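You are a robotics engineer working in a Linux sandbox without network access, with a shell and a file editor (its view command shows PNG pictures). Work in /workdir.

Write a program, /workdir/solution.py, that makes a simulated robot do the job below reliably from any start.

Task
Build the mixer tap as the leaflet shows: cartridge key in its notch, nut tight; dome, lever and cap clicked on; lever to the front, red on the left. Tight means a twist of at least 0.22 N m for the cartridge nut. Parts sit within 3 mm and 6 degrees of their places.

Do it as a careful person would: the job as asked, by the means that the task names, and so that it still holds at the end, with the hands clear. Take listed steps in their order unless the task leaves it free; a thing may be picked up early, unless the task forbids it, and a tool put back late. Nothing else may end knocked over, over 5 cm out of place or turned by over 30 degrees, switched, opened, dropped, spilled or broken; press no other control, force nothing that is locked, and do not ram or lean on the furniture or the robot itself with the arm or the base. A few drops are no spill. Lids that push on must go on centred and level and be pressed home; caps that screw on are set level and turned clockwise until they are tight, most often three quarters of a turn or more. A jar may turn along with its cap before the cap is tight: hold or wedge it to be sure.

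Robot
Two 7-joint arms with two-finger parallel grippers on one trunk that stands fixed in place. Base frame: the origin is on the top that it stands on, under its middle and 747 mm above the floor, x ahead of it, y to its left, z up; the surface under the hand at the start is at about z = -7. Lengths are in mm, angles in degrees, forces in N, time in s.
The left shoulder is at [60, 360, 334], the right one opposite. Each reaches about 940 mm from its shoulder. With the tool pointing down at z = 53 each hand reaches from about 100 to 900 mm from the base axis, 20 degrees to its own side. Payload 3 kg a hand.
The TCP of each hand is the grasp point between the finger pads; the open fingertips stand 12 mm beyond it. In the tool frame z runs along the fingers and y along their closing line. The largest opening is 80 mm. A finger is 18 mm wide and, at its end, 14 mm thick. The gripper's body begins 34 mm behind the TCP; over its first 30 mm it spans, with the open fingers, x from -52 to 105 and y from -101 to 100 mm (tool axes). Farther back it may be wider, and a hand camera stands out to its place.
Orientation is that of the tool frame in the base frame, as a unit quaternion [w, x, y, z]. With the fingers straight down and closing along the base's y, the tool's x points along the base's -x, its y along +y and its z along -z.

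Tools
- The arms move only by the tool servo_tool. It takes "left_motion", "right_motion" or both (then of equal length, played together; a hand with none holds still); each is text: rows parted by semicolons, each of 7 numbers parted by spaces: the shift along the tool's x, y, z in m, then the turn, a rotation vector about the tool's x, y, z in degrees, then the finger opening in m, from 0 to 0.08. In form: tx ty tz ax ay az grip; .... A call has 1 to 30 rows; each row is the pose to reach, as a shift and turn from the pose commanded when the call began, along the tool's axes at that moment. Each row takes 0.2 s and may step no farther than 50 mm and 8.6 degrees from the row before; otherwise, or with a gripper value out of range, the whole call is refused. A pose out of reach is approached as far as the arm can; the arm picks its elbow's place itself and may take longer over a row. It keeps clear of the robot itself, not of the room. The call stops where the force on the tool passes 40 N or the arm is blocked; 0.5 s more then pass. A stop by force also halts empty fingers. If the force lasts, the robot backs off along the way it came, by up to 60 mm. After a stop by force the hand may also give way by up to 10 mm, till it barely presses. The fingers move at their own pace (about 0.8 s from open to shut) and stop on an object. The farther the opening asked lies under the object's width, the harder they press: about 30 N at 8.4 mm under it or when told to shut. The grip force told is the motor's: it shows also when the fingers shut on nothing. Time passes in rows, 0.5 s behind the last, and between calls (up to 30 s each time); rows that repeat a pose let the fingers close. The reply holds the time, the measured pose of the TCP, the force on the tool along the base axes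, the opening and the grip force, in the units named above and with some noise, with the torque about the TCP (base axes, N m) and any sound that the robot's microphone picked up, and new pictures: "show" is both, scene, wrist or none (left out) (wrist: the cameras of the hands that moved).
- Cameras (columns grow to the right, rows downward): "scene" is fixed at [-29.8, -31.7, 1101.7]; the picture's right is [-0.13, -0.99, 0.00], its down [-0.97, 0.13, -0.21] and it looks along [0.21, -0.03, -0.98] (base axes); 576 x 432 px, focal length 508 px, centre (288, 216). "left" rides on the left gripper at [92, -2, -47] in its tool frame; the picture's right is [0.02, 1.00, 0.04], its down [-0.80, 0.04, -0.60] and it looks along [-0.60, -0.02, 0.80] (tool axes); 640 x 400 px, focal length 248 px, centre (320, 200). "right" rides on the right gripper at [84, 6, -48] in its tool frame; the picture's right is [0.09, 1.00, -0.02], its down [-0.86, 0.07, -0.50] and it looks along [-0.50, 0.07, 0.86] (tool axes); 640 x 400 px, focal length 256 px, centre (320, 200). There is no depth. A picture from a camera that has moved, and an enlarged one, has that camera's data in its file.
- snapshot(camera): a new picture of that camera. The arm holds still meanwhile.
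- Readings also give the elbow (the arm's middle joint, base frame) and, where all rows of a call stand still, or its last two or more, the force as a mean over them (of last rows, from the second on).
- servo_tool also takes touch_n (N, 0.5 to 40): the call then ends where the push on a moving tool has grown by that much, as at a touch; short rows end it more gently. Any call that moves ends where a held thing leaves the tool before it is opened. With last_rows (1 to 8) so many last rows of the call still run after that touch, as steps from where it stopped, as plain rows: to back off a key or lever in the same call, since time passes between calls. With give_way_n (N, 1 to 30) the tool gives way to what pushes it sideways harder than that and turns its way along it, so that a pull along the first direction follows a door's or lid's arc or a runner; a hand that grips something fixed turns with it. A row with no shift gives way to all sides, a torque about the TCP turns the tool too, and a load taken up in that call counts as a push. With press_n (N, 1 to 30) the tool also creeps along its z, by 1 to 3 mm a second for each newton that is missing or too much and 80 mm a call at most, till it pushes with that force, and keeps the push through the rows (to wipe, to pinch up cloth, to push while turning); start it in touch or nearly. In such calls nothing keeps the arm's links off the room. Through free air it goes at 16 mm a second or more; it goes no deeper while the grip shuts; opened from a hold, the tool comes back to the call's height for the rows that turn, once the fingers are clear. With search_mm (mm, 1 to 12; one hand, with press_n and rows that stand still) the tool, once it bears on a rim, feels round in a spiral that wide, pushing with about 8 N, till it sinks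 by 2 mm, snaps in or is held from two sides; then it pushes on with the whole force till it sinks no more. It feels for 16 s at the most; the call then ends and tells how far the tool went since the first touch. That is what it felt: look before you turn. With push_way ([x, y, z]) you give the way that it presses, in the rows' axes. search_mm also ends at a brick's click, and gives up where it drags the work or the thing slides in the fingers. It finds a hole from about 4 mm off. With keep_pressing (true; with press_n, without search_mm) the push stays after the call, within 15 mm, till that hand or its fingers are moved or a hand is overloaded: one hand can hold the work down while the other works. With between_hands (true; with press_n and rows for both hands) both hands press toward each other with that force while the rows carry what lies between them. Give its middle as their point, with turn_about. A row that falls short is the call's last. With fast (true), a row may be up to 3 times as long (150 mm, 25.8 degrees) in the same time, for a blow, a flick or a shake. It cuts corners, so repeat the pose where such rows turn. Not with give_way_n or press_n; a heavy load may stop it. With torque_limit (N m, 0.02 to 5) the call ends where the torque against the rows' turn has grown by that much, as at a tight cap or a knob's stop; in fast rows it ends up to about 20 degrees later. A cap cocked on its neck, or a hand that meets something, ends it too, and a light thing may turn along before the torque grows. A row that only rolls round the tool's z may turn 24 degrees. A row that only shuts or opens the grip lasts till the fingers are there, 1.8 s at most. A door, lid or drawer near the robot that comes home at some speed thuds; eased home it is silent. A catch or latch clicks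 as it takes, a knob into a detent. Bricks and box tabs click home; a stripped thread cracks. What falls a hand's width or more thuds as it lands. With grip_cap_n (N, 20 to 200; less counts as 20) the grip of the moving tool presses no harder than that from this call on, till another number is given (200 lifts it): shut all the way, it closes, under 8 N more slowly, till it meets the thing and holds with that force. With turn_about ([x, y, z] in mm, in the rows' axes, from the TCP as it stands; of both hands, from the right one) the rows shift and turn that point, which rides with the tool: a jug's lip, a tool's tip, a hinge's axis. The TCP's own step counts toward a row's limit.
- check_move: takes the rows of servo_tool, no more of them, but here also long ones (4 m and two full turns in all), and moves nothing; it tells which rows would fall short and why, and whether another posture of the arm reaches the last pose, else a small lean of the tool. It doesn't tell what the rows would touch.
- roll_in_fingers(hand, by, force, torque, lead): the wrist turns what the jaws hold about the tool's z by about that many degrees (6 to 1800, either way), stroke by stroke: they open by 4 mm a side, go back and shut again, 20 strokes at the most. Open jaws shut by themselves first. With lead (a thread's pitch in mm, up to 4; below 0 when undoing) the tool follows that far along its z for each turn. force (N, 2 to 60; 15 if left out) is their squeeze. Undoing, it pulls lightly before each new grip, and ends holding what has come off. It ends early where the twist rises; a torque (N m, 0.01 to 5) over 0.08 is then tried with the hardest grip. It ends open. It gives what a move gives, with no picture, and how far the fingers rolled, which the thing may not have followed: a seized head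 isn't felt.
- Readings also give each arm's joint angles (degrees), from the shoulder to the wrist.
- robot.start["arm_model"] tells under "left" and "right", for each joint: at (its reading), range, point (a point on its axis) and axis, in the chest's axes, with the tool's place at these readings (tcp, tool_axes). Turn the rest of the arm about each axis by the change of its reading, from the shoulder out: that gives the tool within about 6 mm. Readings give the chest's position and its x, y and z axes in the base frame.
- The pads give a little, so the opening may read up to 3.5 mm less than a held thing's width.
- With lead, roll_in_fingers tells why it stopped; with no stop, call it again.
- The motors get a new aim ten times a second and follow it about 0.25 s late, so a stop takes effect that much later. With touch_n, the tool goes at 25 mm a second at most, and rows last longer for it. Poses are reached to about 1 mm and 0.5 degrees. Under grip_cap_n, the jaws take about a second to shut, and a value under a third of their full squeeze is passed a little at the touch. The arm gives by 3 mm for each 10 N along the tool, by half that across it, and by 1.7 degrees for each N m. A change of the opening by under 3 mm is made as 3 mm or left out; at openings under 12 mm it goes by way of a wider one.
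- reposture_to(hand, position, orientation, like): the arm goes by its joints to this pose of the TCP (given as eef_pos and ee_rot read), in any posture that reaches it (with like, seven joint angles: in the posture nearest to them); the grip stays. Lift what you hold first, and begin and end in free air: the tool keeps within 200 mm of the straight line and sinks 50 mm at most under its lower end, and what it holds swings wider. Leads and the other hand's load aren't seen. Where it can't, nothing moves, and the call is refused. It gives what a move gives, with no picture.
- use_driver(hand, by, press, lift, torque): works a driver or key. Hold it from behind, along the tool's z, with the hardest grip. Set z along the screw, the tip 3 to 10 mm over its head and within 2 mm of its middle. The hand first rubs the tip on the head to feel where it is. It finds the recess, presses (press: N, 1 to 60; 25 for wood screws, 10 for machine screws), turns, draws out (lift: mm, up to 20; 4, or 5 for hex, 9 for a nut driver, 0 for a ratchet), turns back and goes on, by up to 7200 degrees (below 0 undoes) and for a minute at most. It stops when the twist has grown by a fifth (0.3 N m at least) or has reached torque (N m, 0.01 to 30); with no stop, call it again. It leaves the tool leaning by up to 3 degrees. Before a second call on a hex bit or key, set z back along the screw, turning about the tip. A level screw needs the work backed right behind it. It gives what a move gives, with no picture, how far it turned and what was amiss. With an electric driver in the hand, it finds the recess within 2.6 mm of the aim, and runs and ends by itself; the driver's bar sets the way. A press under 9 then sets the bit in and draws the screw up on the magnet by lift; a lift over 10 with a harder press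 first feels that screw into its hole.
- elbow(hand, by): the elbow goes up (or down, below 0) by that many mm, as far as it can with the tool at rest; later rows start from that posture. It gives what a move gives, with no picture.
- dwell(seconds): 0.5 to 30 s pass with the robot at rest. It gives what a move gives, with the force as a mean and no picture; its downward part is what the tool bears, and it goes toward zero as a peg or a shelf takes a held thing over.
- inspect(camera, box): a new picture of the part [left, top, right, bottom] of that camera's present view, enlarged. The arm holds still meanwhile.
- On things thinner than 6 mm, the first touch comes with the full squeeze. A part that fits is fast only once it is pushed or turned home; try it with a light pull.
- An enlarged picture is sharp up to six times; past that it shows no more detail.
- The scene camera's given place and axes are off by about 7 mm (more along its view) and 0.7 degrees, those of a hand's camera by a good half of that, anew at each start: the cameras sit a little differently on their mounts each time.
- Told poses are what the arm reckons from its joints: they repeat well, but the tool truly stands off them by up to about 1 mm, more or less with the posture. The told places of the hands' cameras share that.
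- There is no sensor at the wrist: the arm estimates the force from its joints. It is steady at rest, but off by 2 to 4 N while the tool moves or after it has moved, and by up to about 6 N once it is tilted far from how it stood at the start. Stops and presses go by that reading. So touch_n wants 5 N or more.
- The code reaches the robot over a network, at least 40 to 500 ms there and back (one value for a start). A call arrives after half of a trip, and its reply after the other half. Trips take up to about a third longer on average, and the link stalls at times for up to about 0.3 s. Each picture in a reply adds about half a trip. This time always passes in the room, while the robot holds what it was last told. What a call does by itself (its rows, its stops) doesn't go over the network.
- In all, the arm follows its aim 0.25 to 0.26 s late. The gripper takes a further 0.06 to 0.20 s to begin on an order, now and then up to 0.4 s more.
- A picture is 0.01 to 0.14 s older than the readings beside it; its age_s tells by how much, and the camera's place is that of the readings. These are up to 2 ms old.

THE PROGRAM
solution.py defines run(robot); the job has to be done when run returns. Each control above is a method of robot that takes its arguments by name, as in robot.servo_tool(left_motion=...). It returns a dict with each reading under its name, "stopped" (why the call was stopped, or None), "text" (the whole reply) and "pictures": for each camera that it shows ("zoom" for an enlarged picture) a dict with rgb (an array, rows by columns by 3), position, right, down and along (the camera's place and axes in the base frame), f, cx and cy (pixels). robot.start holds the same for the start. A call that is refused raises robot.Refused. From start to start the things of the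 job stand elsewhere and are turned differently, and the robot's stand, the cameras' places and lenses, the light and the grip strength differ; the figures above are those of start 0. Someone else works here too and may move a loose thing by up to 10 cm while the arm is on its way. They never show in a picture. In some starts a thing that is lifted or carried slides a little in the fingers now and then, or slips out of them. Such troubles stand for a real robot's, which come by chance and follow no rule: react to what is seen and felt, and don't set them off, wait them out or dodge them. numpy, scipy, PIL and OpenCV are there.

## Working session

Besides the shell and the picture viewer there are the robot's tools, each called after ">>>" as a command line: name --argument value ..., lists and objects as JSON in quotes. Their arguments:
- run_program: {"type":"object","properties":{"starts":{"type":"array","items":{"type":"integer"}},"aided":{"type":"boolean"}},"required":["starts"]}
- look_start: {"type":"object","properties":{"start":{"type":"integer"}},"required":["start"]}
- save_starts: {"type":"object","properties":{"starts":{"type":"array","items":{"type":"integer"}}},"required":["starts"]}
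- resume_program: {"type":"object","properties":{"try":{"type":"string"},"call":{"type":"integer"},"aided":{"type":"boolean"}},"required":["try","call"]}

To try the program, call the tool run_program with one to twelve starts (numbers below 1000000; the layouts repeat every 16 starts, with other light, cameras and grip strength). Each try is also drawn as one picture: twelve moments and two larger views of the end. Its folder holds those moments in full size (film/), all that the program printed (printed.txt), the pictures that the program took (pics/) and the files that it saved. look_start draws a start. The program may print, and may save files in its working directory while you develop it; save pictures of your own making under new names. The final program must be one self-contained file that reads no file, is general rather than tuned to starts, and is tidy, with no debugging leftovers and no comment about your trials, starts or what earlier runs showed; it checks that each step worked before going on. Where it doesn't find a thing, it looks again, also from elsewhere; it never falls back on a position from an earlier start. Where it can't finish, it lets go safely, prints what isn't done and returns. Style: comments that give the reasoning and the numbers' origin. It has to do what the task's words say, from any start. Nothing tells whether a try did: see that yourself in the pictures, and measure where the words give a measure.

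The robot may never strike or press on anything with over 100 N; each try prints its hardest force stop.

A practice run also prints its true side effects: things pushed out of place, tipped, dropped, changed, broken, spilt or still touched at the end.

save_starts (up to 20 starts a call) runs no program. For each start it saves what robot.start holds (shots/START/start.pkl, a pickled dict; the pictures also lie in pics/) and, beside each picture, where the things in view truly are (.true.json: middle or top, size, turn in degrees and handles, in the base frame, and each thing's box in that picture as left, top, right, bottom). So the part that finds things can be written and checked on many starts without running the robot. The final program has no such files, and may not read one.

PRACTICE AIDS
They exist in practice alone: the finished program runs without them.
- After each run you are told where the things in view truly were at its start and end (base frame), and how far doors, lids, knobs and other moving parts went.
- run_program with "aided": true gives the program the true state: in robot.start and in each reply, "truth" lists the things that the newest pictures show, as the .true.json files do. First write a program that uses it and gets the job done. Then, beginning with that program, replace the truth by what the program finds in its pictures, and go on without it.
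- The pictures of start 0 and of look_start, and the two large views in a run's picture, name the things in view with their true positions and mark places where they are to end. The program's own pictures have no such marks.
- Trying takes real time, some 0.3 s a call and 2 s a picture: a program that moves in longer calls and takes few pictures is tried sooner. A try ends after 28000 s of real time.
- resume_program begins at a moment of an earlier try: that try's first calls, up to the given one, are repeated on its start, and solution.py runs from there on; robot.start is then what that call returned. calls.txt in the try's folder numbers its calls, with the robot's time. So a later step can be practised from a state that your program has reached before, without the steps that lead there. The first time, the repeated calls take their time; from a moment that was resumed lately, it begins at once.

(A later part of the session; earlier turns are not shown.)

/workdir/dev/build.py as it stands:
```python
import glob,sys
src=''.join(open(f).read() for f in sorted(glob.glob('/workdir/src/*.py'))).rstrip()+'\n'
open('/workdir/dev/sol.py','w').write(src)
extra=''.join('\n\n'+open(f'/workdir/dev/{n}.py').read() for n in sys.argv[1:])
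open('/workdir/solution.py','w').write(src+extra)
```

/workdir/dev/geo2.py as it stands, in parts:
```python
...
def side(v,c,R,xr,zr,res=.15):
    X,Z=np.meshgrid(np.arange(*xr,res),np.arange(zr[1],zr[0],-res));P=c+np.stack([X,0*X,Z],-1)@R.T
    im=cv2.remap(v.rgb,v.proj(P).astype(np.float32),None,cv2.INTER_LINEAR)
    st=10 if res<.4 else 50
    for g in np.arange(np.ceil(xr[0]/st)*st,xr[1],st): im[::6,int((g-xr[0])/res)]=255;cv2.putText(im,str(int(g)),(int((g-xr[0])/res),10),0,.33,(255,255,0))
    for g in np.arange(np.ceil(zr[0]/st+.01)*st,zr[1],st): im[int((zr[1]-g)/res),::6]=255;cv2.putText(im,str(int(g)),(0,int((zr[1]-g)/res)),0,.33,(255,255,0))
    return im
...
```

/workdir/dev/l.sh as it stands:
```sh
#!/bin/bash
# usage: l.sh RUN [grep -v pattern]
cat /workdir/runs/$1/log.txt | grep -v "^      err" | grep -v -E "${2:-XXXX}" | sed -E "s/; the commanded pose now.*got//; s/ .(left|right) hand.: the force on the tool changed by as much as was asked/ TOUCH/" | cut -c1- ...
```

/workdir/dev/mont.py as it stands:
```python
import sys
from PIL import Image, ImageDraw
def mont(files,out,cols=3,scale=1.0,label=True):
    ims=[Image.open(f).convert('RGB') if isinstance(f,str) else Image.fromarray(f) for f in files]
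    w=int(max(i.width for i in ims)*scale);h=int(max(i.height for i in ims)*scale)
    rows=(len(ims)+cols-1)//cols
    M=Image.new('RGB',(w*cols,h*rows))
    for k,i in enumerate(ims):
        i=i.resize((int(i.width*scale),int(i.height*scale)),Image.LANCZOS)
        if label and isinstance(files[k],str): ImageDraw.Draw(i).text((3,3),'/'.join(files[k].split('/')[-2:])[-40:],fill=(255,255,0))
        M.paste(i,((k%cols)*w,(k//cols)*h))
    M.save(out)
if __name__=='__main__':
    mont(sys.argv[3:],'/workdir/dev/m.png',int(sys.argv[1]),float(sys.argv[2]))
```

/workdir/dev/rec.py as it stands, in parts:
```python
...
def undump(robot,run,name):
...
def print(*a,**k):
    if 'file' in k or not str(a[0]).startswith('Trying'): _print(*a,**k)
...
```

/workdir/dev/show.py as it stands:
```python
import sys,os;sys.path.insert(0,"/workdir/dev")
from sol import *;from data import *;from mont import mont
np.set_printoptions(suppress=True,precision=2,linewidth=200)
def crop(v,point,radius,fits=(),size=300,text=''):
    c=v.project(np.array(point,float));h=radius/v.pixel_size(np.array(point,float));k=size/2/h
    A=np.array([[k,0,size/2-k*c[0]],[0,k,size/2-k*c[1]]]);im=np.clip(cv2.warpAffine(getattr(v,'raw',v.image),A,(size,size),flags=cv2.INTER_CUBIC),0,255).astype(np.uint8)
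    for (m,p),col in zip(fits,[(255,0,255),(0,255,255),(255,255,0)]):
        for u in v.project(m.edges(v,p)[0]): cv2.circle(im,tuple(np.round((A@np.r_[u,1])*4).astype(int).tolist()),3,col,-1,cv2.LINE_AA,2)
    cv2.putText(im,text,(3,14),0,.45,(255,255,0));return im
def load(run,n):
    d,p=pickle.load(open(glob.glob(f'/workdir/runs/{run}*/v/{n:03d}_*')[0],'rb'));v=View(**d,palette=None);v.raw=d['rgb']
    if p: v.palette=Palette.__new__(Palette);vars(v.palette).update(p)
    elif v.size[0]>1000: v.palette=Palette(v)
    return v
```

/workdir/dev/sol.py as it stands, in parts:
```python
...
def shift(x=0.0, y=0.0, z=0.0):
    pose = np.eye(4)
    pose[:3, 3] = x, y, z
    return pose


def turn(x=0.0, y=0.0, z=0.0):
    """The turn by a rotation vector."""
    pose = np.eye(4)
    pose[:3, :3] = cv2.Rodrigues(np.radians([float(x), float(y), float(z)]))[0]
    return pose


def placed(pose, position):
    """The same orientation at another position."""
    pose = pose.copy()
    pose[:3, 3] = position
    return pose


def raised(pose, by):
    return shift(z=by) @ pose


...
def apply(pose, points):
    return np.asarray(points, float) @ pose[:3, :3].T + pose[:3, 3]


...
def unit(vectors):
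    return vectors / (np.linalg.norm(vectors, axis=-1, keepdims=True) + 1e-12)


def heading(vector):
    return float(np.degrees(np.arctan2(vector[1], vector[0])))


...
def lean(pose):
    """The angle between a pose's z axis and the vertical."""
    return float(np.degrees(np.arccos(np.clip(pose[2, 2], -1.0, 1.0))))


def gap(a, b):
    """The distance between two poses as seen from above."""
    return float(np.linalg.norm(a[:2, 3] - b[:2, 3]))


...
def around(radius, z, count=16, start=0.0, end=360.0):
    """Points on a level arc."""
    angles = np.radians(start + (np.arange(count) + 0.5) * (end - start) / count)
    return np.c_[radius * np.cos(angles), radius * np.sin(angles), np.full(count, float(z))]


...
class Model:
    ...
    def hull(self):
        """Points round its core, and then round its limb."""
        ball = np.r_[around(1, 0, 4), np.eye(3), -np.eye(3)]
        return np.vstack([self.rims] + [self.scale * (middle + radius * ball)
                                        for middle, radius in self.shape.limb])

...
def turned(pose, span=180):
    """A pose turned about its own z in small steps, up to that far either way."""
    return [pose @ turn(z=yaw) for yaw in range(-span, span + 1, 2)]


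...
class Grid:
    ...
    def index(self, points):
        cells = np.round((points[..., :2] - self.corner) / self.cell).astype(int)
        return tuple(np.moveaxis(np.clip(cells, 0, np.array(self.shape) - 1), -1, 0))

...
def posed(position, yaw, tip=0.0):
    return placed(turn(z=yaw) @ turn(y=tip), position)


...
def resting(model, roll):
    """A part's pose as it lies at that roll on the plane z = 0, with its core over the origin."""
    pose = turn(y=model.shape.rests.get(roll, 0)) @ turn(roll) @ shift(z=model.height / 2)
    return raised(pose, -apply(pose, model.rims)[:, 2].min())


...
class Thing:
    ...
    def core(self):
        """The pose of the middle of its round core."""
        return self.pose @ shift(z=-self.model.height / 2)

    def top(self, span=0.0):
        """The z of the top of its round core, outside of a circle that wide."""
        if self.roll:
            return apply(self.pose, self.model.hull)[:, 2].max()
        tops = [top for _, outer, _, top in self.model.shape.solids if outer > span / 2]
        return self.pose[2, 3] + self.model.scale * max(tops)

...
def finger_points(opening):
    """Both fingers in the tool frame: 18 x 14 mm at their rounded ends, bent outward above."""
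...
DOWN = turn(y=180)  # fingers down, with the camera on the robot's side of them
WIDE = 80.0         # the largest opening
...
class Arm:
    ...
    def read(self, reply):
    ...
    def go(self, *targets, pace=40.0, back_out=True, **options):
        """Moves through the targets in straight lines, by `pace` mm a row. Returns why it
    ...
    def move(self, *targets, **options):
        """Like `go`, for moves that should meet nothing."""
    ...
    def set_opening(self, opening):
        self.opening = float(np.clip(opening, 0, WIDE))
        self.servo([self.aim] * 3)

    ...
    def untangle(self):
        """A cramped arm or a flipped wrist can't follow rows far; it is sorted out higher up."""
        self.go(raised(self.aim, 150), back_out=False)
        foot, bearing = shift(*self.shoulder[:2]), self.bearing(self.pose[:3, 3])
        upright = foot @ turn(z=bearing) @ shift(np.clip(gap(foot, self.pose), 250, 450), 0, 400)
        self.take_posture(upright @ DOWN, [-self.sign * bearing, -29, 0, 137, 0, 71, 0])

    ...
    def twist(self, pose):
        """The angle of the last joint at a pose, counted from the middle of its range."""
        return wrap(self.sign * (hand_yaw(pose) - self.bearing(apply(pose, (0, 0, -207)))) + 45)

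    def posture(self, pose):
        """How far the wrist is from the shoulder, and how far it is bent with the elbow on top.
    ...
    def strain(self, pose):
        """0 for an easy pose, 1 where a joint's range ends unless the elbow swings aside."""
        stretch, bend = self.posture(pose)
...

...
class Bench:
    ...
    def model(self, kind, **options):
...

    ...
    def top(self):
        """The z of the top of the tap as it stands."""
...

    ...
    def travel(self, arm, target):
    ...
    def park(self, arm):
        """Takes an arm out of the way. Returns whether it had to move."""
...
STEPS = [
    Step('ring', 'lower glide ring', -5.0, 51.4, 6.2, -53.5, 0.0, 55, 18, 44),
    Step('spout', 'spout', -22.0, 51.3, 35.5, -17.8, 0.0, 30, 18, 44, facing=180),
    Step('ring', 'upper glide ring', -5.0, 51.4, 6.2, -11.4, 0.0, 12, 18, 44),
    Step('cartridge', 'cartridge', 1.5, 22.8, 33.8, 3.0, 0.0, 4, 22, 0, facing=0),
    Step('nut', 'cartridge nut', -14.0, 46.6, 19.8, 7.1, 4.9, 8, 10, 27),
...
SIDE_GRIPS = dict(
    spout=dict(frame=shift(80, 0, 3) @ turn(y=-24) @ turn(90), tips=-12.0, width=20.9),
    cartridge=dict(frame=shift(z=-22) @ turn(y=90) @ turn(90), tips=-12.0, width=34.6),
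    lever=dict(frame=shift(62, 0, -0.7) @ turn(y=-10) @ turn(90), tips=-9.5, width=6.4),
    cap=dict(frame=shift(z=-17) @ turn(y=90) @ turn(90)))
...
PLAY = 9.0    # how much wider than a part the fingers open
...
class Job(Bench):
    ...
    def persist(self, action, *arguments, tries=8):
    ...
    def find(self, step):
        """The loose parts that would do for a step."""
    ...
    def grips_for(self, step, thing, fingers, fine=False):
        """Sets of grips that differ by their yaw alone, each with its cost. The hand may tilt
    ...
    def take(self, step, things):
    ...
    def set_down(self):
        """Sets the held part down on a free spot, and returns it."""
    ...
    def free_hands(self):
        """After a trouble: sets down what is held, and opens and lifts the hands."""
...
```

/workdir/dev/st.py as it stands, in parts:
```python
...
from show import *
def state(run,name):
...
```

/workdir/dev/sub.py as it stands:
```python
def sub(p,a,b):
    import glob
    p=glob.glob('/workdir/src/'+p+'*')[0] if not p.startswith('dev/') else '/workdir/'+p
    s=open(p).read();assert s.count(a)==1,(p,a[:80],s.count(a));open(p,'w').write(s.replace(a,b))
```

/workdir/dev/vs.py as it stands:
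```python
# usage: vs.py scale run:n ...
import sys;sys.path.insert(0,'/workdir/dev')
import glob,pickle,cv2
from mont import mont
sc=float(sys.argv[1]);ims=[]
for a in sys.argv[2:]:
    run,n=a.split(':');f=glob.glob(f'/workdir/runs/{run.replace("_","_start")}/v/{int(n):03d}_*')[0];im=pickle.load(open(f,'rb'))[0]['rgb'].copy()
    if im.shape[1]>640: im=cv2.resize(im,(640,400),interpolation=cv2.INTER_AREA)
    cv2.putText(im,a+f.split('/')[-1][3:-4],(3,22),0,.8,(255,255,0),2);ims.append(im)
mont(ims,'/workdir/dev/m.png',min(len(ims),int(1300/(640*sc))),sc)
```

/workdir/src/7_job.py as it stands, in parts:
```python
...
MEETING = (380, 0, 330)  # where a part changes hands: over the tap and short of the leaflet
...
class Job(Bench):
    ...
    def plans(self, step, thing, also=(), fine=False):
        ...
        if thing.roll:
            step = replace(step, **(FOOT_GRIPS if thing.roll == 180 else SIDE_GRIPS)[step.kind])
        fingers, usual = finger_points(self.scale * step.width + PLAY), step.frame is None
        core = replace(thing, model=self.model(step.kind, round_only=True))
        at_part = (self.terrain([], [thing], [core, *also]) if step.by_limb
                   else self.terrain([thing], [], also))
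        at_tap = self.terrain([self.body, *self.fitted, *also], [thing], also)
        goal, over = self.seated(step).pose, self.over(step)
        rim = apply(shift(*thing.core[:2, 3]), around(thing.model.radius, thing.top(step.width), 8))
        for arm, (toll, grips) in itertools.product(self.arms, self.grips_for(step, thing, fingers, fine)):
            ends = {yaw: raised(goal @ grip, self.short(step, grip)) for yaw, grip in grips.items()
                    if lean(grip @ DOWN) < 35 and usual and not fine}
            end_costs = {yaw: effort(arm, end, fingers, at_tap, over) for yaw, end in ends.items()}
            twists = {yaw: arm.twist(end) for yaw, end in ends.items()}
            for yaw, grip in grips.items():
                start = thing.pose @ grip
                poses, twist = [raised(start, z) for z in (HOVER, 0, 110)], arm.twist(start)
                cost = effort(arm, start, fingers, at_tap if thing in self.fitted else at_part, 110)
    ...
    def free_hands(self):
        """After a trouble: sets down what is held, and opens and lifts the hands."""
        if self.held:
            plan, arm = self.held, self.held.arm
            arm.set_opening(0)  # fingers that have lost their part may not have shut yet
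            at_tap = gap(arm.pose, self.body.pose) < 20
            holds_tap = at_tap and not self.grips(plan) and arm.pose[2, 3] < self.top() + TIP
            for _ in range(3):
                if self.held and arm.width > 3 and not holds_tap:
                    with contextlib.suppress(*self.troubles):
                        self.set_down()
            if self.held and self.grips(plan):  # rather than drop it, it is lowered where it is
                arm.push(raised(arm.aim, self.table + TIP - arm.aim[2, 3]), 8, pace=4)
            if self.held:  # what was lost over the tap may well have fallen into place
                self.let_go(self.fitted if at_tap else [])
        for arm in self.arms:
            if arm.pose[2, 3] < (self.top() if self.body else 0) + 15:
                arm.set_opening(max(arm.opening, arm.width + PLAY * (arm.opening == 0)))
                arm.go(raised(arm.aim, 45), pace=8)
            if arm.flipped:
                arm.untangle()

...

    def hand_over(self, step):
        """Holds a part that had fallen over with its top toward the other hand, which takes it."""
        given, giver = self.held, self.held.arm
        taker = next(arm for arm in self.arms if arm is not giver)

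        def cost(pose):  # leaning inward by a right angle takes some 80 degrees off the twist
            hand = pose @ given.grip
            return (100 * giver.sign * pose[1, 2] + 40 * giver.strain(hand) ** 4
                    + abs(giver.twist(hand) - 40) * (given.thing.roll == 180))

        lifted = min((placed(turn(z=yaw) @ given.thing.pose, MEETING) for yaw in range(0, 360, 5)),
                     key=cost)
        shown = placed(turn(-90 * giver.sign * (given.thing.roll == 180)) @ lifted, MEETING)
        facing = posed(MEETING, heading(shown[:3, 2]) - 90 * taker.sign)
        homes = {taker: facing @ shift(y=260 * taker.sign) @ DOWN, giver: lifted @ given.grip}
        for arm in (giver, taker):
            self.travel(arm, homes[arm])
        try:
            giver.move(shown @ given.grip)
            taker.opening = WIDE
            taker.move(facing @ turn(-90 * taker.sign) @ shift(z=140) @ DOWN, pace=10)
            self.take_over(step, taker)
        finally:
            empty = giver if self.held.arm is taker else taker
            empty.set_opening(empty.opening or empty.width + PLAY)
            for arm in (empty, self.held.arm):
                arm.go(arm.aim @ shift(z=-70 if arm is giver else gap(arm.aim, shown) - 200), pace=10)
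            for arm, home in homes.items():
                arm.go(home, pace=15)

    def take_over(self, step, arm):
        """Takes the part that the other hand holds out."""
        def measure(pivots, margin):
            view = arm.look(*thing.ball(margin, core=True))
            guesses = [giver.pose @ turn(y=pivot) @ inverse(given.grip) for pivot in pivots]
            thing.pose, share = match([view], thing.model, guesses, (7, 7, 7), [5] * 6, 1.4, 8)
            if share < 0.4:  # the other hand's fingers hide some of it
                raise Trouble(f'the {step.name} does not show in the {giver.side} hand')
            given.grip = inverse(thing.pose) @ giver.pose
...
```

```bash
cd /workdir && W=170 dev/l.sh 050_start171 "check_move" | awk '/view 4/{f=1} f' | head -40
```

```text
   view 4 measure
 #731 s l 10  [375.2,131.7,322.2] w80.0 F[0,3,0] T[0.38,0.13,0.03] q[20,-18,-16,164,95,85,18] 
 #732 s l 17 {'touch_n': 8} [376.7,51.9,326.3] w80.0 F[1,4,1] T[0.35,0.23,-0.05] q[28,-15,-7,161,110,79,17] 
   view 5 measure
OVER left -30 rel [0.0 0.0 -9.6|y-34.6 l0.0] giver [-0.5 -1.0 -18.1|y16.2 l1.1] [np.float64(0.69), np.float64(0.74)]
 #734 s l 3  [377.1,52.0,326.3] w54.1 F[1,4,1] T[0.3,0.22,-0.04] q[28,-15,-7,161,110,79,17] 
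 #735 s l 5 {'touch_n': 8} [378.0,31.5,328.2] w54.1 F[2,2,-1] T[0.39,0.23,-0.04] q[29,-14,-5,159,112,77,18] 
 #736 s l 14 {'touch_n': 8} [379.3,-8.7,330.3] w54.1 F[0,4,0] T[0.37,0.19,0.04] q[32,-11,-2,155,118,74,17] 
 #737 s l 3  [379.1,-8.7,330.1] w44.5 F[0,4,0] T[0.41,0.22,0.05] q[32,-11,-2,155,118,74,17] 
 #738 s r 3  [380.4,-16.8,330.8] w53.0 F[-5,0,0] T[-0.03,-0.42,-0.57] q[66,-18,-38,155,106,63,-110] 
 #739 s r 8  [381.1,-86.9,333.8] w53.0 F[-3,-2,0] T[-0.02,-0.23,-0.51] q[59,-26,-43,160,93,63,-107] 
 #740 s l 20  [374.9,183.2,321.9] w44.5 F[2,0,-1] T[0.12,0.31,-0.03] q[14,-19,-20,164,84,89,20] 
 #741 s l 14  [377.3,260.1,330.8] w44.5 F[0,2,1] T[-0.28,0.03,0.14] q[9,-40,8,155,6,64,14] 
 #742 s r 11  [380.5,0.4,347.0] w53.0 F[0,3,0] T[-0.15,-0.25,-0.07] q[36,-11,12,128,1,65,-6] 
 #744 s r 11  [420.5,-182.3,359.9] w53.0 F[0,1,-1] T[-0.14,0.08,-0.1] q[26,-26,0,140,0,67,0] 
 #745 s r 9  [420.2,-440.8,375.0] w53.0 F[-2,1,1] T[-0.07,-0.3,-0.09] q[4,-34,-14,144,-9,71,4] 
 #746 s r 8  [382.6,-631.2,388.7] w53.0 F[-1,0,-1] T[0.21,-0.09,-0.09] q[-9,-27,-27,134,-13,71,10] 
 #747 s r 8  [200.2,-735.5,400.1] w53.0 F[0,1,1] T[0.05,-0.12,-0.1] q[-26,-36,-36,136,-20,75,19] 
 #748 reposture_to r 1 {'hand': 'right', 'position': [200.14283407805323, -735.1162371321243, 399.9399315960868], 'orientation': [0.0001421432167759895, 0.573448544352048
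 #749 reposture_to r 1 {'hand': 'right', 'position': [199.97141703902662, -735.2081185660621, 399.8199657980434], 'orientation': [0.0005710120023295096, 0.573690115680774
 #750 s r 1  [199.9,-735.3,399.9] w53.0 F[0,0,1] T[0.09,-0.06,0.0] q[-63,-29,-5,137,-2,71,3] 
 #753 s l 7  [396.3,188.8,287.4] w44.5 F[0,3,3] T[-0.31,0.08,-0.02] q[20,-27,7,153,4,54,-14] 
 #754 s l 7  [397.6,76.1,214.0] w44.5 F[-2,2,0] T[-0.21,-0.2,0.08] q[32,-8,8,147,2,40,-54] 
 #755 s l 7  [363.4,-44.3,140.4] w44.3 F[1,3,3] T[-0.25,-0.08,0.04] q[39,12,14,137,-5,32,-55] 
 #756 s l 7  [289.3,-160.1,95.9] w44.3 F[-1,3,0] T[-0.22,-0.02,-0.06] q[51,26,15,123,-12,32,-50] 
 #757 s l 1  [289.4,-160.2,92.0] w44.3 F[0,0,1] T[-0.07,-0.02,0.03] q[51,26,15,123,-12,32,-50] 
 #758 s l 8 {'touch_n': 10} [289.5,-159.9,56.1] w44.3 F[0,0,3] T[0.16,0.05,-0.04] q[52,31,13,122,-14,28,-49] 
   view 6 check_hold
HOLD lever v6 [0.  0.1 0.8] [-0.2  3.9 -0.6] 0.79 w 44.3
 #760 s l 1  [289.2,-160.5,52.8] w44.3 F[-1,1,2] T[-0.09,-0.18,0.05] q[48,32,16,124,-12,24,-53] 
 #761 s l 19 {'touch_n': 8} [290.1,-160.8,11.5] w44.3 F[0,1,1] T[-0.09,-0.01,0.02] q[50,38,14,122,-14,21,-51] stopped in row 19 TOUCH
 #762 s l 3  [289.5,-160.3,11.9] w54.2 F[0,1,2] T[-0.07,-0.01,0.05] q[50,37,14,122,-14,20,-51] 
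 #763 s l 5  [289.7,-160.2,51.0] w54.2 F[1,0,0] T[-0.08,0.25,-0.06] q[48,32,17,123,-12,24,-52] 
SETDOWN lever [290.4 -160.5 20.7|y-90.0 l0.1]
 #765 s l 12  [380.2,-21.3,115.4] w54.2 F[-1,1,1] T[-0.22,-0.04,-0.08] q[38,14,11,140,-2,25,-34] 
 #766 s l 15  [379.6,218.6,189.0] w54.2 F[0,0,1] T[-0.01,0.02,0.06] q[26,-20,-2,165,-1,34,-7] 
 #767 s l 15  [379.8,460.6,262.8] w54.2 F[0,-2,2] T[0.18,0.06,-0.04] q[-4,-34,-14,162,-10,52,3] 
 #768 s l 8  [379.9,645.6,335.4] w54.2 F[0,0,-1] T[-0.08,0.2,0.02] q[-17,-22,-23,140,-10,62,8] 
 #769 s l 8  [199.6,734.3,400.9] w54.2 F[2,2,1] T[-0.35,0.16,-0.07] q[-33,-34,-31,136,-18,74,16] 
 #770 reposture_to l 1 {'hand': 'left', 'position': [199.87322601147753, 734.7134524756133, 400.5009233843995], 'orientation': [-9.630913308343879e-05, -0.573752468859926
```

```bash
cd /workdir; cat > dev/x6.py <<'E'
def run(robot):
    name,k,todo,which=open('/workdir/dev/case.txt').read().split()
    job=undump(robot,name,k);job.stale=True
    job.to_do=[STEPS[int(c)] for c in todo]
    job.free_hands()
    def one(st): job.take(st,job.find(st));job.set_down()
    for c in which:
        try: job.stale=True;job.persist(one,STEPS[int(c)],tries=2);print('done',c)
        except job.troubles as t: print('TROUBLE',t)
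    for a in job.arms: job.park(a)
E
echo "044_start23 o 012345678 14" > dev/case.txt; python3 dev/build.py rec x6 guard
```

```text
(no output)
```

>>> resume_program --try "044_start23" --call 297

```text
start 23: the program ran to its end; ended at 881 s after 268 calls; force stops 0; side effects: tap handle on the floor; tap cartridge was dropped, not set down; tap handle was dropped, not set down; tap spout was dropped, not set down; tap nut was dropped, not set down; picture: runs/051_start23/film.png
truly, at the start (base frame, mm): glide ring middle [257.0, 355.0, 16.0], turned -76.0 degrees; swivel spout middle [442.0, 228.0, 18.0], turned -23.0 degrees; glide ring middle [273.0, 284.0, 16.0], turned -84.0 degrees; mixer cartridge middle [116.0, 13.0, 26.0], turned -77.0 degrees; heat stop ring middle [292.0, 216.0, 17.0], turned -76.0 degrees; cartridge nut middle [428.0, -11.0, 3.0], turned 63.0 degrees; dome cover middle [370.0, -434.0, 8.0], turned -116.0 degrees; mixer lever middle [187.0, -68.0, 11.0], turned 165.0 degrees; red and blue index cap middle [222.0, -253.0, 1.0], turned -120.0 degrees; leaflet middle [622.0, -27.0, 127.0], turned -89.0 degrees; tap parts board middle [320.0, 297.0, 11.0], turned -76.0 degrees; tap grease carton middle [707.0, 555.0, 13.0], turned -136.0 degrees
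truly, at the end (base frame, mm): glide ring middle [257.0, 355.0, 16.0], turned -76.0 degrees; swivel spout middle [422.0, -293.0, 14.0], turned 90.0 degrees; glide ring middle [273.0, 284.0, 16.0], turned -84.0 degrees; mixer cartridge middle [268.0, -342.0, 26.0], turned -44.0 degrees; heat stop ring middle [292.0, 216.0, 17.0], turned -76.0 degrees; cartridge nut middle [492.0, -401.0, 3.0], turned -55.0 degrees; dome cover middle [300.0, -428.0, 8.0], turned -114.0 degrees; mixer lever middle [-816.0, 126.0, -728.0], turned -71.0 degrees; red and blue index cap middle [94.0, -281.0, 3.0], turned 160.0 degrees
TROUBLE the hands have no room to pass the spout on
done 4
```

```bash
cd /workdir && W=170 dev/l.sh 051_start23 "^ #|   view|FIND" | head -60
```

```text
TROUBLE None
LYING spout [1, 2] [ 175. -135.] {0: 0.17, 90: 0.15, -90: 0.46, 180: 0.17}
LYING spout [1, 2] [ 282. -152.] {0: 0.19, 90: 0.11, -90: 0.16, 180: 0.15}
LYING spout [1, 2] [392. -25.] {0: 0.08, 90: 0.09, -90: 0.16, 180: 0.07}
LYING spout [1, 2] [142. 262.] {0: 0.11, 90: 0.12, -90: 0.13, 180: 0.11}
LYING spout [1, 2] [348. 366.] {0: 0.22, 90: 0.22, -90: 0.21, 180: 0.17}
LYING spout [3] [ 180. -143.] {0: 0.08, 90: 0.05, -90: 0.39, 180: 0.07}
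LOCATE spout v3 [185.8 -126.2 26.7|y-18.7 l88.9] -> [183.1 -123.7 21.8|y-18.1 l89.8] 0 True
LYING spout [4] [ 178. -140.] {0: 0.08, 90: 0.08, -90: 0.42, 180: 0.04}
LOCATE spout v4 [183.1 -123.7 21.8|y-18.1 l89.8] -> [183.5 -122.7 20.2|y-18.3 l88.1] 0 True
PLAN left 114 [263.0 -144.2 12.5|y5.5 l5.9] rel [82.6 -0.2 4.6|y90.0 l90.0] ASIDE
TROUBLE the hands have no room to pass the spout on
HOLD spout v6 [ -0.8 -27.7  -6. ] [ -0.2 -19.5  -0.8] 0.15 w 18.6
SETDOWN spout [427.9 -159.7 17.0|y-90.3 l89.9]
LYING spout [7] [ 420. -172.] {0: 0.13, 90: 0.14, -90: 0.42, 180: 0.08}
LYING spout [7, 8] [ 270. -355.] {0: 0.03, 90: 0.04, -90: 0.04, 180: 0.03}
LYING spout [7, 8] [ 430. -260.] {0: 0.08, 90: 0.07, -90: 0.08, 180: 0.05}
LYING spout [7, 8] [320. 105.] {0: 0.06, 90: 0.15, -90: 0.16, 180: 0.07}
LYING spout [9] [ 410. -156.] {0: 0.06, 90: 0.16, -90: 0.44, 180: 0.04}
LOCATE spout v9 [427.4 -155.8 23.6|y-90.3 l89.1] -> [426.4 -158.3 20.4|y-90.7 l88.7] 0 True
PLAN right 66 [428.3 -236.9 12.4|y-67.0 l6.1] rel [78.9 -0.2 3.0|y90.0 l90.0] ASIDE
TROUBLE the hands have no room to pass the spout on
HOLD spout v11 [ -5.3 -29.   -8.4] [  0.  -16.7  -0.4] 0.1 w 18.6
SETDOWN spout [427.7 -240.9 17.4|y1.9 l89.8]
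LYING nut [12, 13] [ 422. -265.] {0: 0.17, 180: 0.15}
LYING nut [12, 13] [ 255. -202.] {0: 0.75, 180: 0.74}
LYING nut [12, 13] [ 268. -372.] {0: 0.17, 180: 0.14}
LYING nut [12, 13] [ 435. -355.] {0: 0.1, 180: 0.07}
LYING nut [12, 13] [ 255. -197.] {0: 0.76, 180: 0.83}
LYING nut [14] [ 255. -197.] {0: 0.32, 180: 0.7}
LOCATE nut v14 [254.9 -197.1 6.8|y-60.0 l2.2] -> [255.2 -196.5 -4.0|y180.0 l0.5] 0 True
PLAN left 60 [255.2 -196.6 11.7|y-45.2 l0.5] rel [0.0 0.0 -15.7|y-134.8 l0.0] ASIDE
OVER right -48 rel [0.0 0.0 -1.8|y-24.9 l0.0] giver [1.7 -0.2 -17.5|y-134.8 l0.7] [np.float64(0.76), np.float64(0.85)]
HOLD nut v17 [-0.2 -0.2  0. ] [ 0.  -0.5  0. ] 0.83 w 45.3
SETDOWN nut [490.3 -400.2 12.3|y0.0 l0.1]
```

```bash
cd /workdir && python3 dev/vs.py 0.66 051_23:4 051_23:5 051_23:6 051_23:9 051_23:10 051_23:11;  W=150 dev/l.sh 051_start23 "check_move" | awk '/^PLAN/{f=1} f' | head -24
```

```text
PLAN left 114 [263.0 -144.2 12.5|y5.5 l5.9] rel [82.6 -0.2 4.6|y90.0 l90.0] ASIDE
 #345 s l 3  [258.4,-145.5,72.9] w30.0 F[3,2,3] T[-0.25,0.07,0.24] q[55,27,12,125,-1,34,73] 
 #346 s l 2 {'touch_n': 8} [263.4,-143.9,64.1] w30.0 F[4,1,1] T[-0.26,0.24,0.17] q[57,28,10,124,-4,33,75] 
 #347 s l 18 {'touch_n': 8} [263.0,-143.9,12.9] w30.0 F[0,0,2] T[0.05,-0.13,0.16] q[58,35,9,122,-5,28,76] 
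 #348 s l 3  [263.0,-143.9,12.9] w18.6 F[0,0,2] T[0.04,-0.21,0.15] q[58,35,9,122,-5,28,76] 
 #349 s l 6  [263.1,-144.3,33.0] w18.6 F[1,-1,-1] T[0.04,-0.05,-0.12] q[57,32,10,123,-5,30,76] 
 #351 s l 11  [278.4,-101.7,133.8] w18.6 F[0,2,-1] T[-0.46,-0.12,-0.12] q[48,15,17,131,-11,40,30] 
 #352 s l 8  [290.6,-54.2,234.2] w18.6 F[0,0,-2] T[-0.18,0.05,0.0] q[42,-4,21,139,-5,46,-33] 
 #353 s l 8  [297.8,-7.3,322.5] w18.6 F[-1,1,0] T[-0.08,-0.1,-0.01] q[48,-21,10,143,0,53,-97] 
 #354 s l 1  [298.0,-7.3,322.5] w18.6 F[-1,1,0] T[-0.16,-0.05,0.01] q[48,-21,10,143,0,53,-97] 
 #356 s r 8  [327.0,-635.7,383.5] w80.1 F[0,0,0] T[0.21,0.14,-0.03] q[-29,-32,-14,141,-8,70,12] 
 #357 s r 8  [411.6,-450.6,358.9] w80.1 F[-1,-3,1] T[0.54,-0.13,0.19] q[-13,-34,-1,147,-1,67,11] 
 #358 s r 8  [386.1,-260.0,333.1] w80.1 F[2,0,2] T[0.23,0.21,0.19] q[5,-38,11,154,8,64,9] 
 #359 s r 1  [387.2,-260.2,329.7] w80.1 F[2,0,2] T[0.21,0.28,0.08] q[5,-38,11,154,8,64,9] 
 #360 s l 1  [298.0,-7.3,322.7] w18.6 F[-1,2,0] T[-0.16,-0.05,-0.01] q[48,-21,10,143,0,53,-97] 
 #361 s r 13  [384.2,-139.6,329.9] w80.1 F[2,-3,-1] T[0.14,-0.17,0.46] q[35,-21,-32,161,86,80,-53] 
   view 5 measure
 #363 s r 3  [384.1,-139.6,329.8] w80.1 F[2,-4,0] T[0.1,-0.12,0.37] q[35,-21,-32,161,86,80,-53] 
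 #364 s r 7  [385.5,-199.5,330.1] w80.1 F[1,0,0] T[0.19,0.12,0.37] q[29,-21,-38,161,76,85,-52] 
 #365 s l 8  [291.5,-4.7,392.0] w18.6 F[0,1,-3] T[-0.15,0.02,-0.08] q[48,-25,10,136,1,64,-98] 
 #366 s r 11  [387.3,-259.9,329.6] w80.1 F[0,0,1] T[0.18,0.04,0.16] q[4,-38,12,154,8,64,9] 
 #367 s l 5  [297.7,-6.2,321.9] w18.6 F[0,2,0] T[-0.28,0.18,0.2] q[48,-21,10,143,0,53,-97] 
TROUBLE the hands have no room to pass the spout on
 #368 s l 3  [297.7,-6.3,322.4] w18.6 F[0,2,0] T[-0.27,0.2,0.2] q[48,-21,10,143,0,53,-97] 
```

View /workdir/dev/m.png

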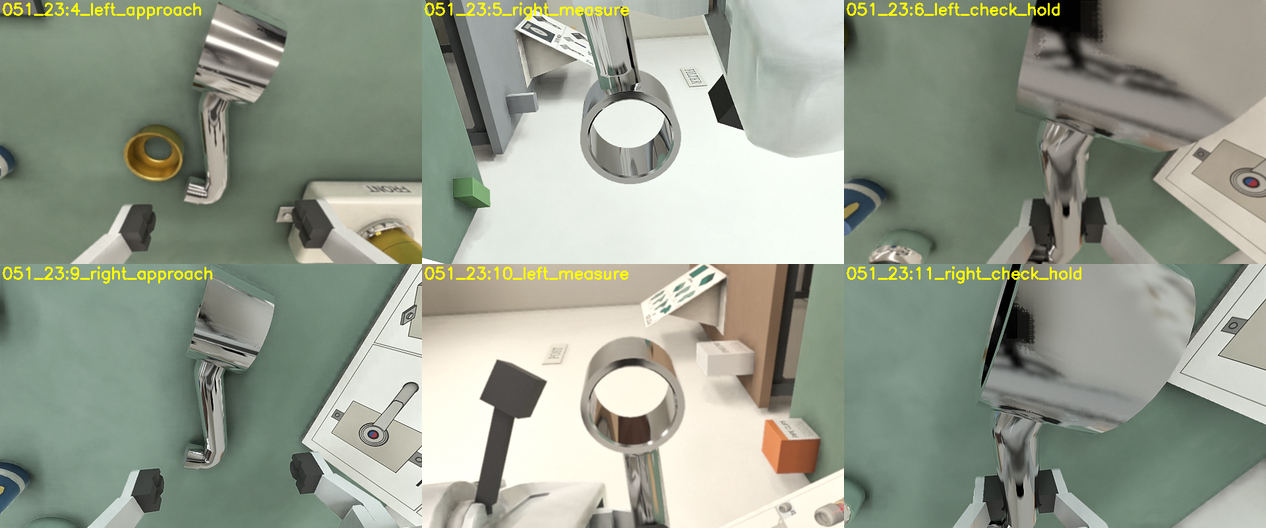

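```bash
cd /workdir && cat > dev/t_pass.py <<'E'
from st import *
job=state('044_start23','o');giver,arm=job.arms
for st in STEPS:
  if st.kind not in SIDE_GRIPS: continue
  m=job.model(st.kind);lie=Thing(m,resting(m,90),90);side=replace(st,**SIDE_GRIPS[st.kind]);w=job.scale*side.width
  thing=Thing(m,np.eye(4));fingers=finger_points(job.scale*st.width+PLAY)
  theirs=np.vstack([giver.hand,finger_points(w),finger_points(w+PLAY)])
  sets=list(job.grips_for(side,lie,finger_points(w+PLAY)))[::3]
  for yaw in (0,180):
    out=[]
    for tilt,(toll,grips) in zip(range(-30,61,10),sets):
        if tilt%20 and tilt!=30: continue
        g=grips[yaw];tree=cKDTree(np.vstack([apply(g@shift(z=-z),theirs) for z in(0,30,60)]+[m.hull[len(m.rims):]]))
        def room(points,grip): return min(tree.query(np.vstack([apply(raised(grip,z),points) for z in range(0,121,15)]),distance_upper_bound=25)[0].min(),25)
        best=min((t-(c:=room(arm.hand,gg))-3*min(f:=room(fingers,gg),8)+100*(c<10),t,round(c),round(f)) for t,gs in job.grips_for(st,thing,fingers) if t in(0,15,25,35) for gg in list(gs.values())[::1 if st.kind=='spout' else 2])
        out.append('%d:t%d h%d f%d'%(tilt,*best[1:]))
    print(st.kind,yaw,'cam',(g@giver.mount)[:3,3].round(),' | '.join(out))
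E
time dev/py dev/t_pass.py
```

```text
spout 0 cam [ 77. 100.   3.] -20:t0 h1 f2 | 0:t25 h10 f4 | 20:t15 h14 f19 | 30:t15 h18 f25 | 40:t15 h18 f25 | 60:t0 h11 f7
spout 180 cam [ 81. 100.   3.] -20:t15 h14 f19 | 0:t25 h10 f7 | 20:t0 h1 f7 | 30:t0 h2 f7 | 40:t0 h1 f4 | 60:t0 h0 f0
cartridge 0 cam [  1. 100. -20.] -20:t0 h1 f1 | 0:t15 h13 f12 | 20:t0 h25 f11 | 30:t0 h25 f10 | 40:t0 h25 f10 | 60:t0 h25 f9
cartridge 180 cam [ -1. 100. -24.] -20:t0 h25 f11 | 0:t0 h25 f14 | 20:t15 h13 f12 | 30:t25 h11 f4 | 40:t0 h1 f1 | 60:t0 h1 f1
lever 0 cam [ 59. 102.   0.] -20:t0 h2 f1 | 0:t25 h13 f9 | 20:t0 h10 f23 | 30:t0 h12 f23 | 40:t0 h13 f23 | 60:t0 h13 f23
lever 180 cam [ 63. 102.  -2.] -20:t0 h10 f18 | 0:t35 h15 f10 | 20:t0 h2 f1 | 30:t0 h1 f1 | 40:t0 h1 f1 | 60:t0 h1 f1
cap 0 cam [  1. 104. -15.] -20:t0 h1 f1 | 0:t15 h12 f0 | 20:t0 h25 f1 | 30:t0 h25 f0 | 40:t0 h25 f0 | 60:t0 h25 f3
cap 180 cam [ -1. 104. -19.] -20:t0 h21 f3 | 0:t0 h17 f0 | 20:t25 h20 f3 | 30:t35 h16 f2 | 40:t0 h1 f1 | 60:t0 h1 f0
real	0m20.851s
user	0m20.728s
sys	0m0.076s
```

```bash
cd /workdir && cat > /tmp/e.py <<'E'
from sub import sub
sub('7','''            for yaw, grip in grips.items():
                start = thing.pose @ grip
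''','''            for yaw, grip in grips.items():
                if abs(thing.roll) == 90 and grip[:3, 2] @ unit(step.frame[:3, 3]) > -0.3:
                    continue  # this hand has to lean away from where the other one will come
                start = thing.pose @ grip
''')
sub('7','''                if toll < 24 and roll < 135 and (clear := room(arm.hand, grip)) > 10:
                    cost = toll + 0.05 * roll - clear - 3 * min(room(fingers, grip), 8)''','''                if toll < 26 and roll < 135 and (clear := room(arm.hand, grip)) > 8:
                    cost = toll + 0.05 * roll - 2 * clear - 3 * min(room(fingers, grip), 8)''')
E
dev/py /tmp/e.py; echo "044_start23 o 012345678 1" > dev/case.txt; python3 dev/build.py rec x6 guard
```

```text
(no output)
```

>>> resume_program --try "044_start23" --call 297

```text
start 23: the program ran to its end; ended at 648 s after 752 calls; force stops 0; side effects: tap handle on the floor; tap cartridge was dropped, not set down; tap handle was dropped, not set down; tap spout was dropped, not set down; tap nut was dropped, not set down; picture: runs/052_start23/film.png
truly, at the start (base frame, mm): glide ring middle [257.0, 355.0, 16.0], turned -76.0 degrees; swivel spout middle [442.0, 228.0, 18.0], turned -23.0 degrees; glide ring middle [273.0, 284.0, 16.0], turned -84.0 degrees; mixer cartridge middle [116.0, 13.0, 26.0], turned -77.0 degrees; heat stop ring middle [292.0, 216.0, 17.0], turned -76.0 degrees; cartridge nut middle [428.0, -11.0, 3.0], turned 63.0 degrees; dome cover middle [370.0, -434.0, 8.0], turned -116.0 degrees; mixer lever middle [187.0, -68.0, 11.0], turned 165.0 degrees; red and blue index cap middle [222.0, -253.0, 1.0], turned -120.0 degrees; leaflet middle [622.0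, -27.0, 127.0], turned -89.0 degrees; tap parts board middle [320.0, 297.0, 11.0], turned -76.0 degrees; tap grease carton middle [707.0, 555.0, 13.0], turned -136.0 degrees
truly, at the end (base frame, mm): glide ring middle [256.0, 356.0, 16.0], turned -76.0 degrees; swivel spout middle [399.0, 166.0, 18.0], turned 106.0 degrees; glide ring middle [272.0, 285.0, 16.0], turned -84.0 degrees; mixer cartridge middle [268.0, -342.0, 26.0], turned -44.0 degrees; heat stop ring middle [291.0, 217.0, 17.0], turned -76.0 degrees; cartridge nut middle [255.0, -198.0, 3.0], turned 55.0 degrees; dome cover middle [300.0, -428.0, 8.0], turned -114.0 degrees; mixer lever middle [-816.0, 126.0, -728.0], turned -71.0 degrees; red and blue index cap middle [94.0, -281.0, 3.0], turned 160.0 degrees; tap parts board middle [318.0, 298.0, 11.0], turned -76.0 degrees
CRASH ValueError('max() iterable argument is empty') 855
```

```bash
cd /workdir && W=170 dev/l.sh 052_start23 "check_move" | awk '/view.*measure/{f=1} f||/^PLAN/' | head -24;  W=170 dev/l.sh 052_start23 "^ #|   view|FIND|LYING" | tail
```

```text
PLAN right 165 [259.9 -145.5 17.4|y5.6 l33.4] rel [78.9 -2.1 3.0|y90.0 l78.3] ASIDE
   view 4 measure
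 #344 s l 3  [374.2,132.4,329.3] w79.8 F[-1,-1,0] T[0.2,0.2,0.4] q[33,-37,-17,173,116,54,-50] 
 #345 s l 17 {'touch_n': 8} [377.2,51.8,329.1] w79.8 F[1,0,1] T[0.24,0.34,0.32] q[41,-27,-8,165,135,53,-57] 
   view 5 measure
OVER left -48 rel [0.0 0.0 -8.0|y0.0 l20.0] giver [79.8 -9.4 3.6|y88.3 l79.3] [np.float64(0.68), np.float64(0.77)]
 #347 s l 3  [377.2,51.6,328.8] w60.0 F[1,0,2] T[0.27,0.34,0.37] q[41,-27,-8,165,135,53,-57] 
 #348 s l 5 {'touch_n': 8} [377.4,31.7,329.1] w60.0 F[0,2,2] T[0.38,0.5,0.32] q[42,-24,-6,163,138,52,-59] 
 #349 s l 14 {'touch_n': 8} [378.5,-8.6,329.7] w60.0 F[-1,-1,1] T[0.22,0.44,0.58] q[44,-19,-2,158,145,52,-61] 
 #350 s l 3  [378.2,-8.7,329.6] w51.0 F[-2,-1,2] T[0.31,0.38,0.56] q[44,-19,-2,158,146,51,-62] 
 #351 s r 3  [458.3,5.5,327.1] w27.9 F[1,0,1] T[0.21,0.15,0.03] q[19,21,24,91,3,101,17] 
 #352 s r 7  [494.3,19.7,385.2] w27.9 F[-1,-1,-2] T[0.24,0.13,0.19] q[21,29,23,71,2,113,18] 
 #353 s l 20  [329.6,114.2,335.7] w51.0 F[-3,-1,0] T[0.27,0.21,0.77] q[69,-59,-44,174,127,24,-72] left hand out of reach, approached as far as the arm can: row 15 (row 15
 #354 s l 12  [329.7,114.3,335.8] w51.0 F[-3,-1,0] T[0.28,0.21,0.77] q[69,-59,-44,174,127,24,-72] left hand out of reach, approached as far as the arm can: row 1 (row 1: 
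 #355 s l 11  [349.6,181.8,332.3] w51.0 F[1,-1,-2] T[0.17,0.13,0.26] q[86,-52,-57,145,164,-33,-127] left hand out of reach, approached as far as the arm can: row 6 (row 6
 #356 s l 15  [350.5,181.4,330.9] w51.0 F[0,-1,-1] T[0.21,0.13,0.4] q[86,-52,-57,145,164,-33,-127] left hand out of reach, approached as far as the arm can: row 1 (row 1:
 #357 s r 5  [458.7,5.8,326.9] w27.9 F[1,-2,1] T[0.24,0.12,0.12] q[19,21,24,91,4,101,17] 
 #359 s r 13  [380.5,-196.2,345.1] w27.9 F[0,1,-1] T[0.12,0.19,0.25] q[8,-18,13,133,12,90,11] 
 #360 s r 12  [380.5,-457.1,364.5] w27.9 F[-1,3,2] T[-0.21,-0.08,0.24] q[-11,-28,-6,140,0,86,4] 
 #361 s r 9  [380.1,-652.7,384.7] w27.9 F[2,1,-1] T[0.12,0.29,0.29] q[-22,-18,-18,127,-4,78,8] 
 #362 s r 8  [200.1,-734.8,400.2] w27.9 F[0,-1,1] T[0.22,0.13,0.12] q[-38,-32,-27,136,-14,73,13] 
 #363 s r 1  [200.1,-734.7,400.2] w27.9 F[1,0,0] T[0.13,0.12,0.16] q[-38,-32,-27,136,-14,74,13] 
TROUBLE no hand gets at the table
 #528 s l 3  [350.5,181.4,330.9] w51.0 F[0,-1,-1] T[0.24,0.15,0.38] q[86,-52,-57,145,164,-33,-127] 
TROUBLE None
LOCATE spout v3 [185.8 -126.3 26.7|y-18.8 l89.0] -> [184.1 -123.5 21.0|y-18.3 l88.9] 0 True
PLAN right 165 [259.9 -145.5 17.4|y5.6 l33.4] rel [78.9 -2.1 3.0|y90.0 l78.3] ASIDE
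OVER left -48 rel [0.0 0.0 -8.0|y0.0 l20.0] giver [79.8 -9.4 3.6|y88.3 l79.3] [np.float64(0.68), np.float64(0.77)]
TROUBLE no hand gets at the table
```

```bash
cd /workdir && tail -5 runs/052_start23/crash.txt; grep -n "rim = " bak/src_043/7_job.py; W=150 dev/l.sh 052_start23 "check_move" | awk '/^ #528/{f=1} f' | head -24
```

```text
                                                                      ~~~~~~~~~^^^^^^^^^^^^
  File "solution.py", line 855, in top
    return self.pose[2, 3] + self.model.scale * max(tops)
                                                ~~~^^^^^^
ValueError: max() iterable argument is empty
202:        rim = apply(thing.pose, around(thing.model.radius, 0, 8))
 #528 s l 3  [350.5,181.4,330.9] w51.0 F[0,-1,-1] T[0.24,0.15,0.38] q[86,-52,-57,145,164,-33,-127] 
 #1021 s l 27 {'touch_n': 8} [349.6,182.0,223.1] w51.0 F[-1,-1,0] T[0.29,0.15,0.38] q[93,-54,-71,154,143,-20,-116] 
 #1022 s l 27 {'touch_n': 8} [349.0,181.8,115.1] w51.0 F[0,0,2] T[0.43,0.24,0.39] q[107,-46,-95,156,134,-2,-118] 
 #1023 s l 27 {'touch_n': 8} [349.8,183.3,46.6] w51.0 F[-1,1,-1] T[0.04,0.22,0.33] q[123,-44,-115,153,132,9,-122] stopped in row 19 TOUCH
 #1024 s l 3  [348.9,182.8,46.7] w60.0 F[-1,0,2] T[0.3,0.2,0.1] q[123,-44,-115,153,132,9,-122] 
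 #1025 s l 5  [348.7,183.5,82.1] w60.0 F[-1,0,1] T[0.23,-0.01,0.07] q[114,-43,-104,156,131,4,-118] 
 #1026 s l 3  [348.8,183.4,82.0] w60.0 F[-1,0,1] T[0.25,0.01,0.06] q[114,-43,-104,156,131,4,-118] 
 #1027 s l 6  [348.9,182.5,126.5] w60.0 F[-1,1,0] T[0.04,0.06,0.02] q[104,-46,-91,157,132,-4,-114] 
 #1028 s l 4  [348.9,182.5,277.3] w60.0 F[-2,1,1] T[0.13,0.07,0.25] q[90,-56,-62,151,148,-28,-114] 
 #1029 reposture_to l 1 {'hand': 'left', 'position': [348.90000000000003, 182.50000000000003, 400.0], 'orientation': [5.892790921696154e-17, 0.2717574
 #1031 s l 5  [320.7,168.3,395.4] w14.1 F[0,1,2] T[0.04,-0.1,0.05] q[29,-34,5,140,5,87,12] 
 #1032 s l 5  [273.7,150.7,384.1] w14.1 F[2,-2,2] T[0.34,-0.18,-0.11] q[26,-28,4,137,19,101,28] 
 #1033 s l 1  [273.7,150.7,381.6] w14.1 F[1,-1,2] T[0.2,-0.26,-0.03] q[26,-27,4,138,19,100,28] 
 #1035 s r 12  [321.1,-635.9,395.5] w13.8 F[0,-1,0] T[0.16,-0.04,0.22] q[-27,-29,-17,136,-6,79,16] 
 #1036 s r 9  [401.1,-448.3,387.5] w13.8 F[-1,0,1] T[0.14,-0.18,0.13] q[-14,-26,-4,135,4,87,19] 
 #1037 s r 7  [369.8,-262.0,379.6] w13.8 F[1,-2,0] T[0.26,0.02,0.14] q[0,-26,9,136,14,95,21] 
 #1038 s r 6  [273.4,-146.1,370.9] w13.8 F[-1,-2,0] T[0.32,-0.01,-0.05] q[11,-28,18,138,23,101,23] 
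 #1039 s r 1  [274.1,-146.1,369.4] w13.8 F[-1,-2,1] T[0.26,0.04,0.12] q[11,-28,18,138,23,101,23] 
   view 6 overviews
   view 7 overviews
LYING spout [6, 7] [ 270. -355.] {0: 0.03, 90: 0.04, -90: 0.04, 180: 0.03}
LYING spout [6, 7] [398. 170.] {0: 0.18, 90: 0.26, -90: 0.53, 180: 0.17}
LYING spout [7] [455. 188.] {0: 0.04, 90: 0.06, -90: 0.05, 180: 0.04}
LYING spout [6, 7] [135. 262.] {0: 0.15, 90: 0.2, -90: 0.23, 180: 0.11}
```

```bash
cd /workdir && cat > /tmp/e.py <<'E'
from sub import sub
sub('7','''        rim = apply(shift(*thing.core[:2, 3]), around(thing.model.radius, thing.top(step.width), 8))
''','''        face = shift(*thing.core[:2, 3], thing.top()) if thing.roll else thing.pose
        rim = apply(face, around(thing.model.radius, 0, 8))
''')
s=open('/workdir/src/7_job.py').read()
a=s.index('    def hand_over');b=s.index('    def take_over')
s=s[:a]+'''    def hand_over(self, step):
        """Holds a part that had fallen over with its top toward the other hand, which takes it."""
        def cost(pose):  # leaning inward by a right angle takes some 80 degrees off the twist
            hand, other = pose @ given.grip, swing @ placed(pose, 0) @ coming
            return (100 * giver.sign * pose[1, 2] + 40 * giver.strain(hand) ** 4
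                    + upside_down * abs(giver.twist(hand) - 40)
                    + 3 * max(232 - taker.posture(shift(*MEETING) @ other)[0], 0))

        given, giver, upside_down = self.held, self.held.arm, self.held.thing.roll == 180
        taker = next(arm for arm in self.arms if arm is not giver)
        swing = turn(-90 * giver.sign * upside_down)
        coming = shift(z=140) @ turn(y=-20 * given.step.by_limb) @ DOWN
        hanging = min(turned(given.thing.pose, 60), key=lambda pose: lean(pose @ given.grip @ DOWN))
        lifted = min((placed(turn(z=yaw) @ hanging, MEETING) for yaw in range(0, 360, 5)), key=cost)
        shown = placed(swing @ lifted, MEETING)
        facing = posed(MEETING, heading(shown[:3, 2]) - 90 * taker.sign)
        homes = {taker: facing @ shift(y=260 * taker.sign) @ DOWN, giver: lifted @ given.grip}
        for arm in (giver, taker):
            self.travel(arm, homes[arm])
        try:
            giver.move(shown @ given.grip)
            taker.opening = WIDE
            taker.move(facing @ turn(-90 * taker.sign) @ shift(z=140) @ DOWN, pace=10)
            self.take_over(step, taker)
        finally:
            empty = giver if self.held.arm is taker else taker
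            empty.set_opening(empty.opening or empty.width + PLAY)
            ways_out = {giver: giver.aim @ shift(z=-70),
                        taker: shift(*(200 - gap(taker.aim, shown)) * shown[:3, 2]) @ taker.aim}
            for arm in (empty, self.held.arm):
                arm.go(ways_out[arm], pace=10)
            for arm, home in homes.items():
                arm.go(home, pace=15)

'''+s[b:]
open('/workdir/src/7_job.py','w').write(s)
sub('7','''                if toll < 26 and roll < 135 and (clear := room(arm.hand, grip)) > 8:
''','''                stretch, _ = arm.posture(thing.pose @ shift(z=140) @ grip)
                if toll < 26 and roll < 135 and stretch > 218 and (clear := room(arm.hand, grip)) > 8:
''')
sub('7','''        """After a trouble: sets down what is held, and opens and lifts the hands."""
        if self.held:
            plan, arm = self.held, self.held.arm
''','''        """After a trouble: sets down what is held, and opens and lifts the hands."""
        if self.held:
            plan, arm = self.held, self.held.arm
            if arm.flipped:
                arm.untangle()
''')
E
dev/py /tmp/e.py; python3 dev/build.py rec x6 guard
```

```text
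(no output)
```

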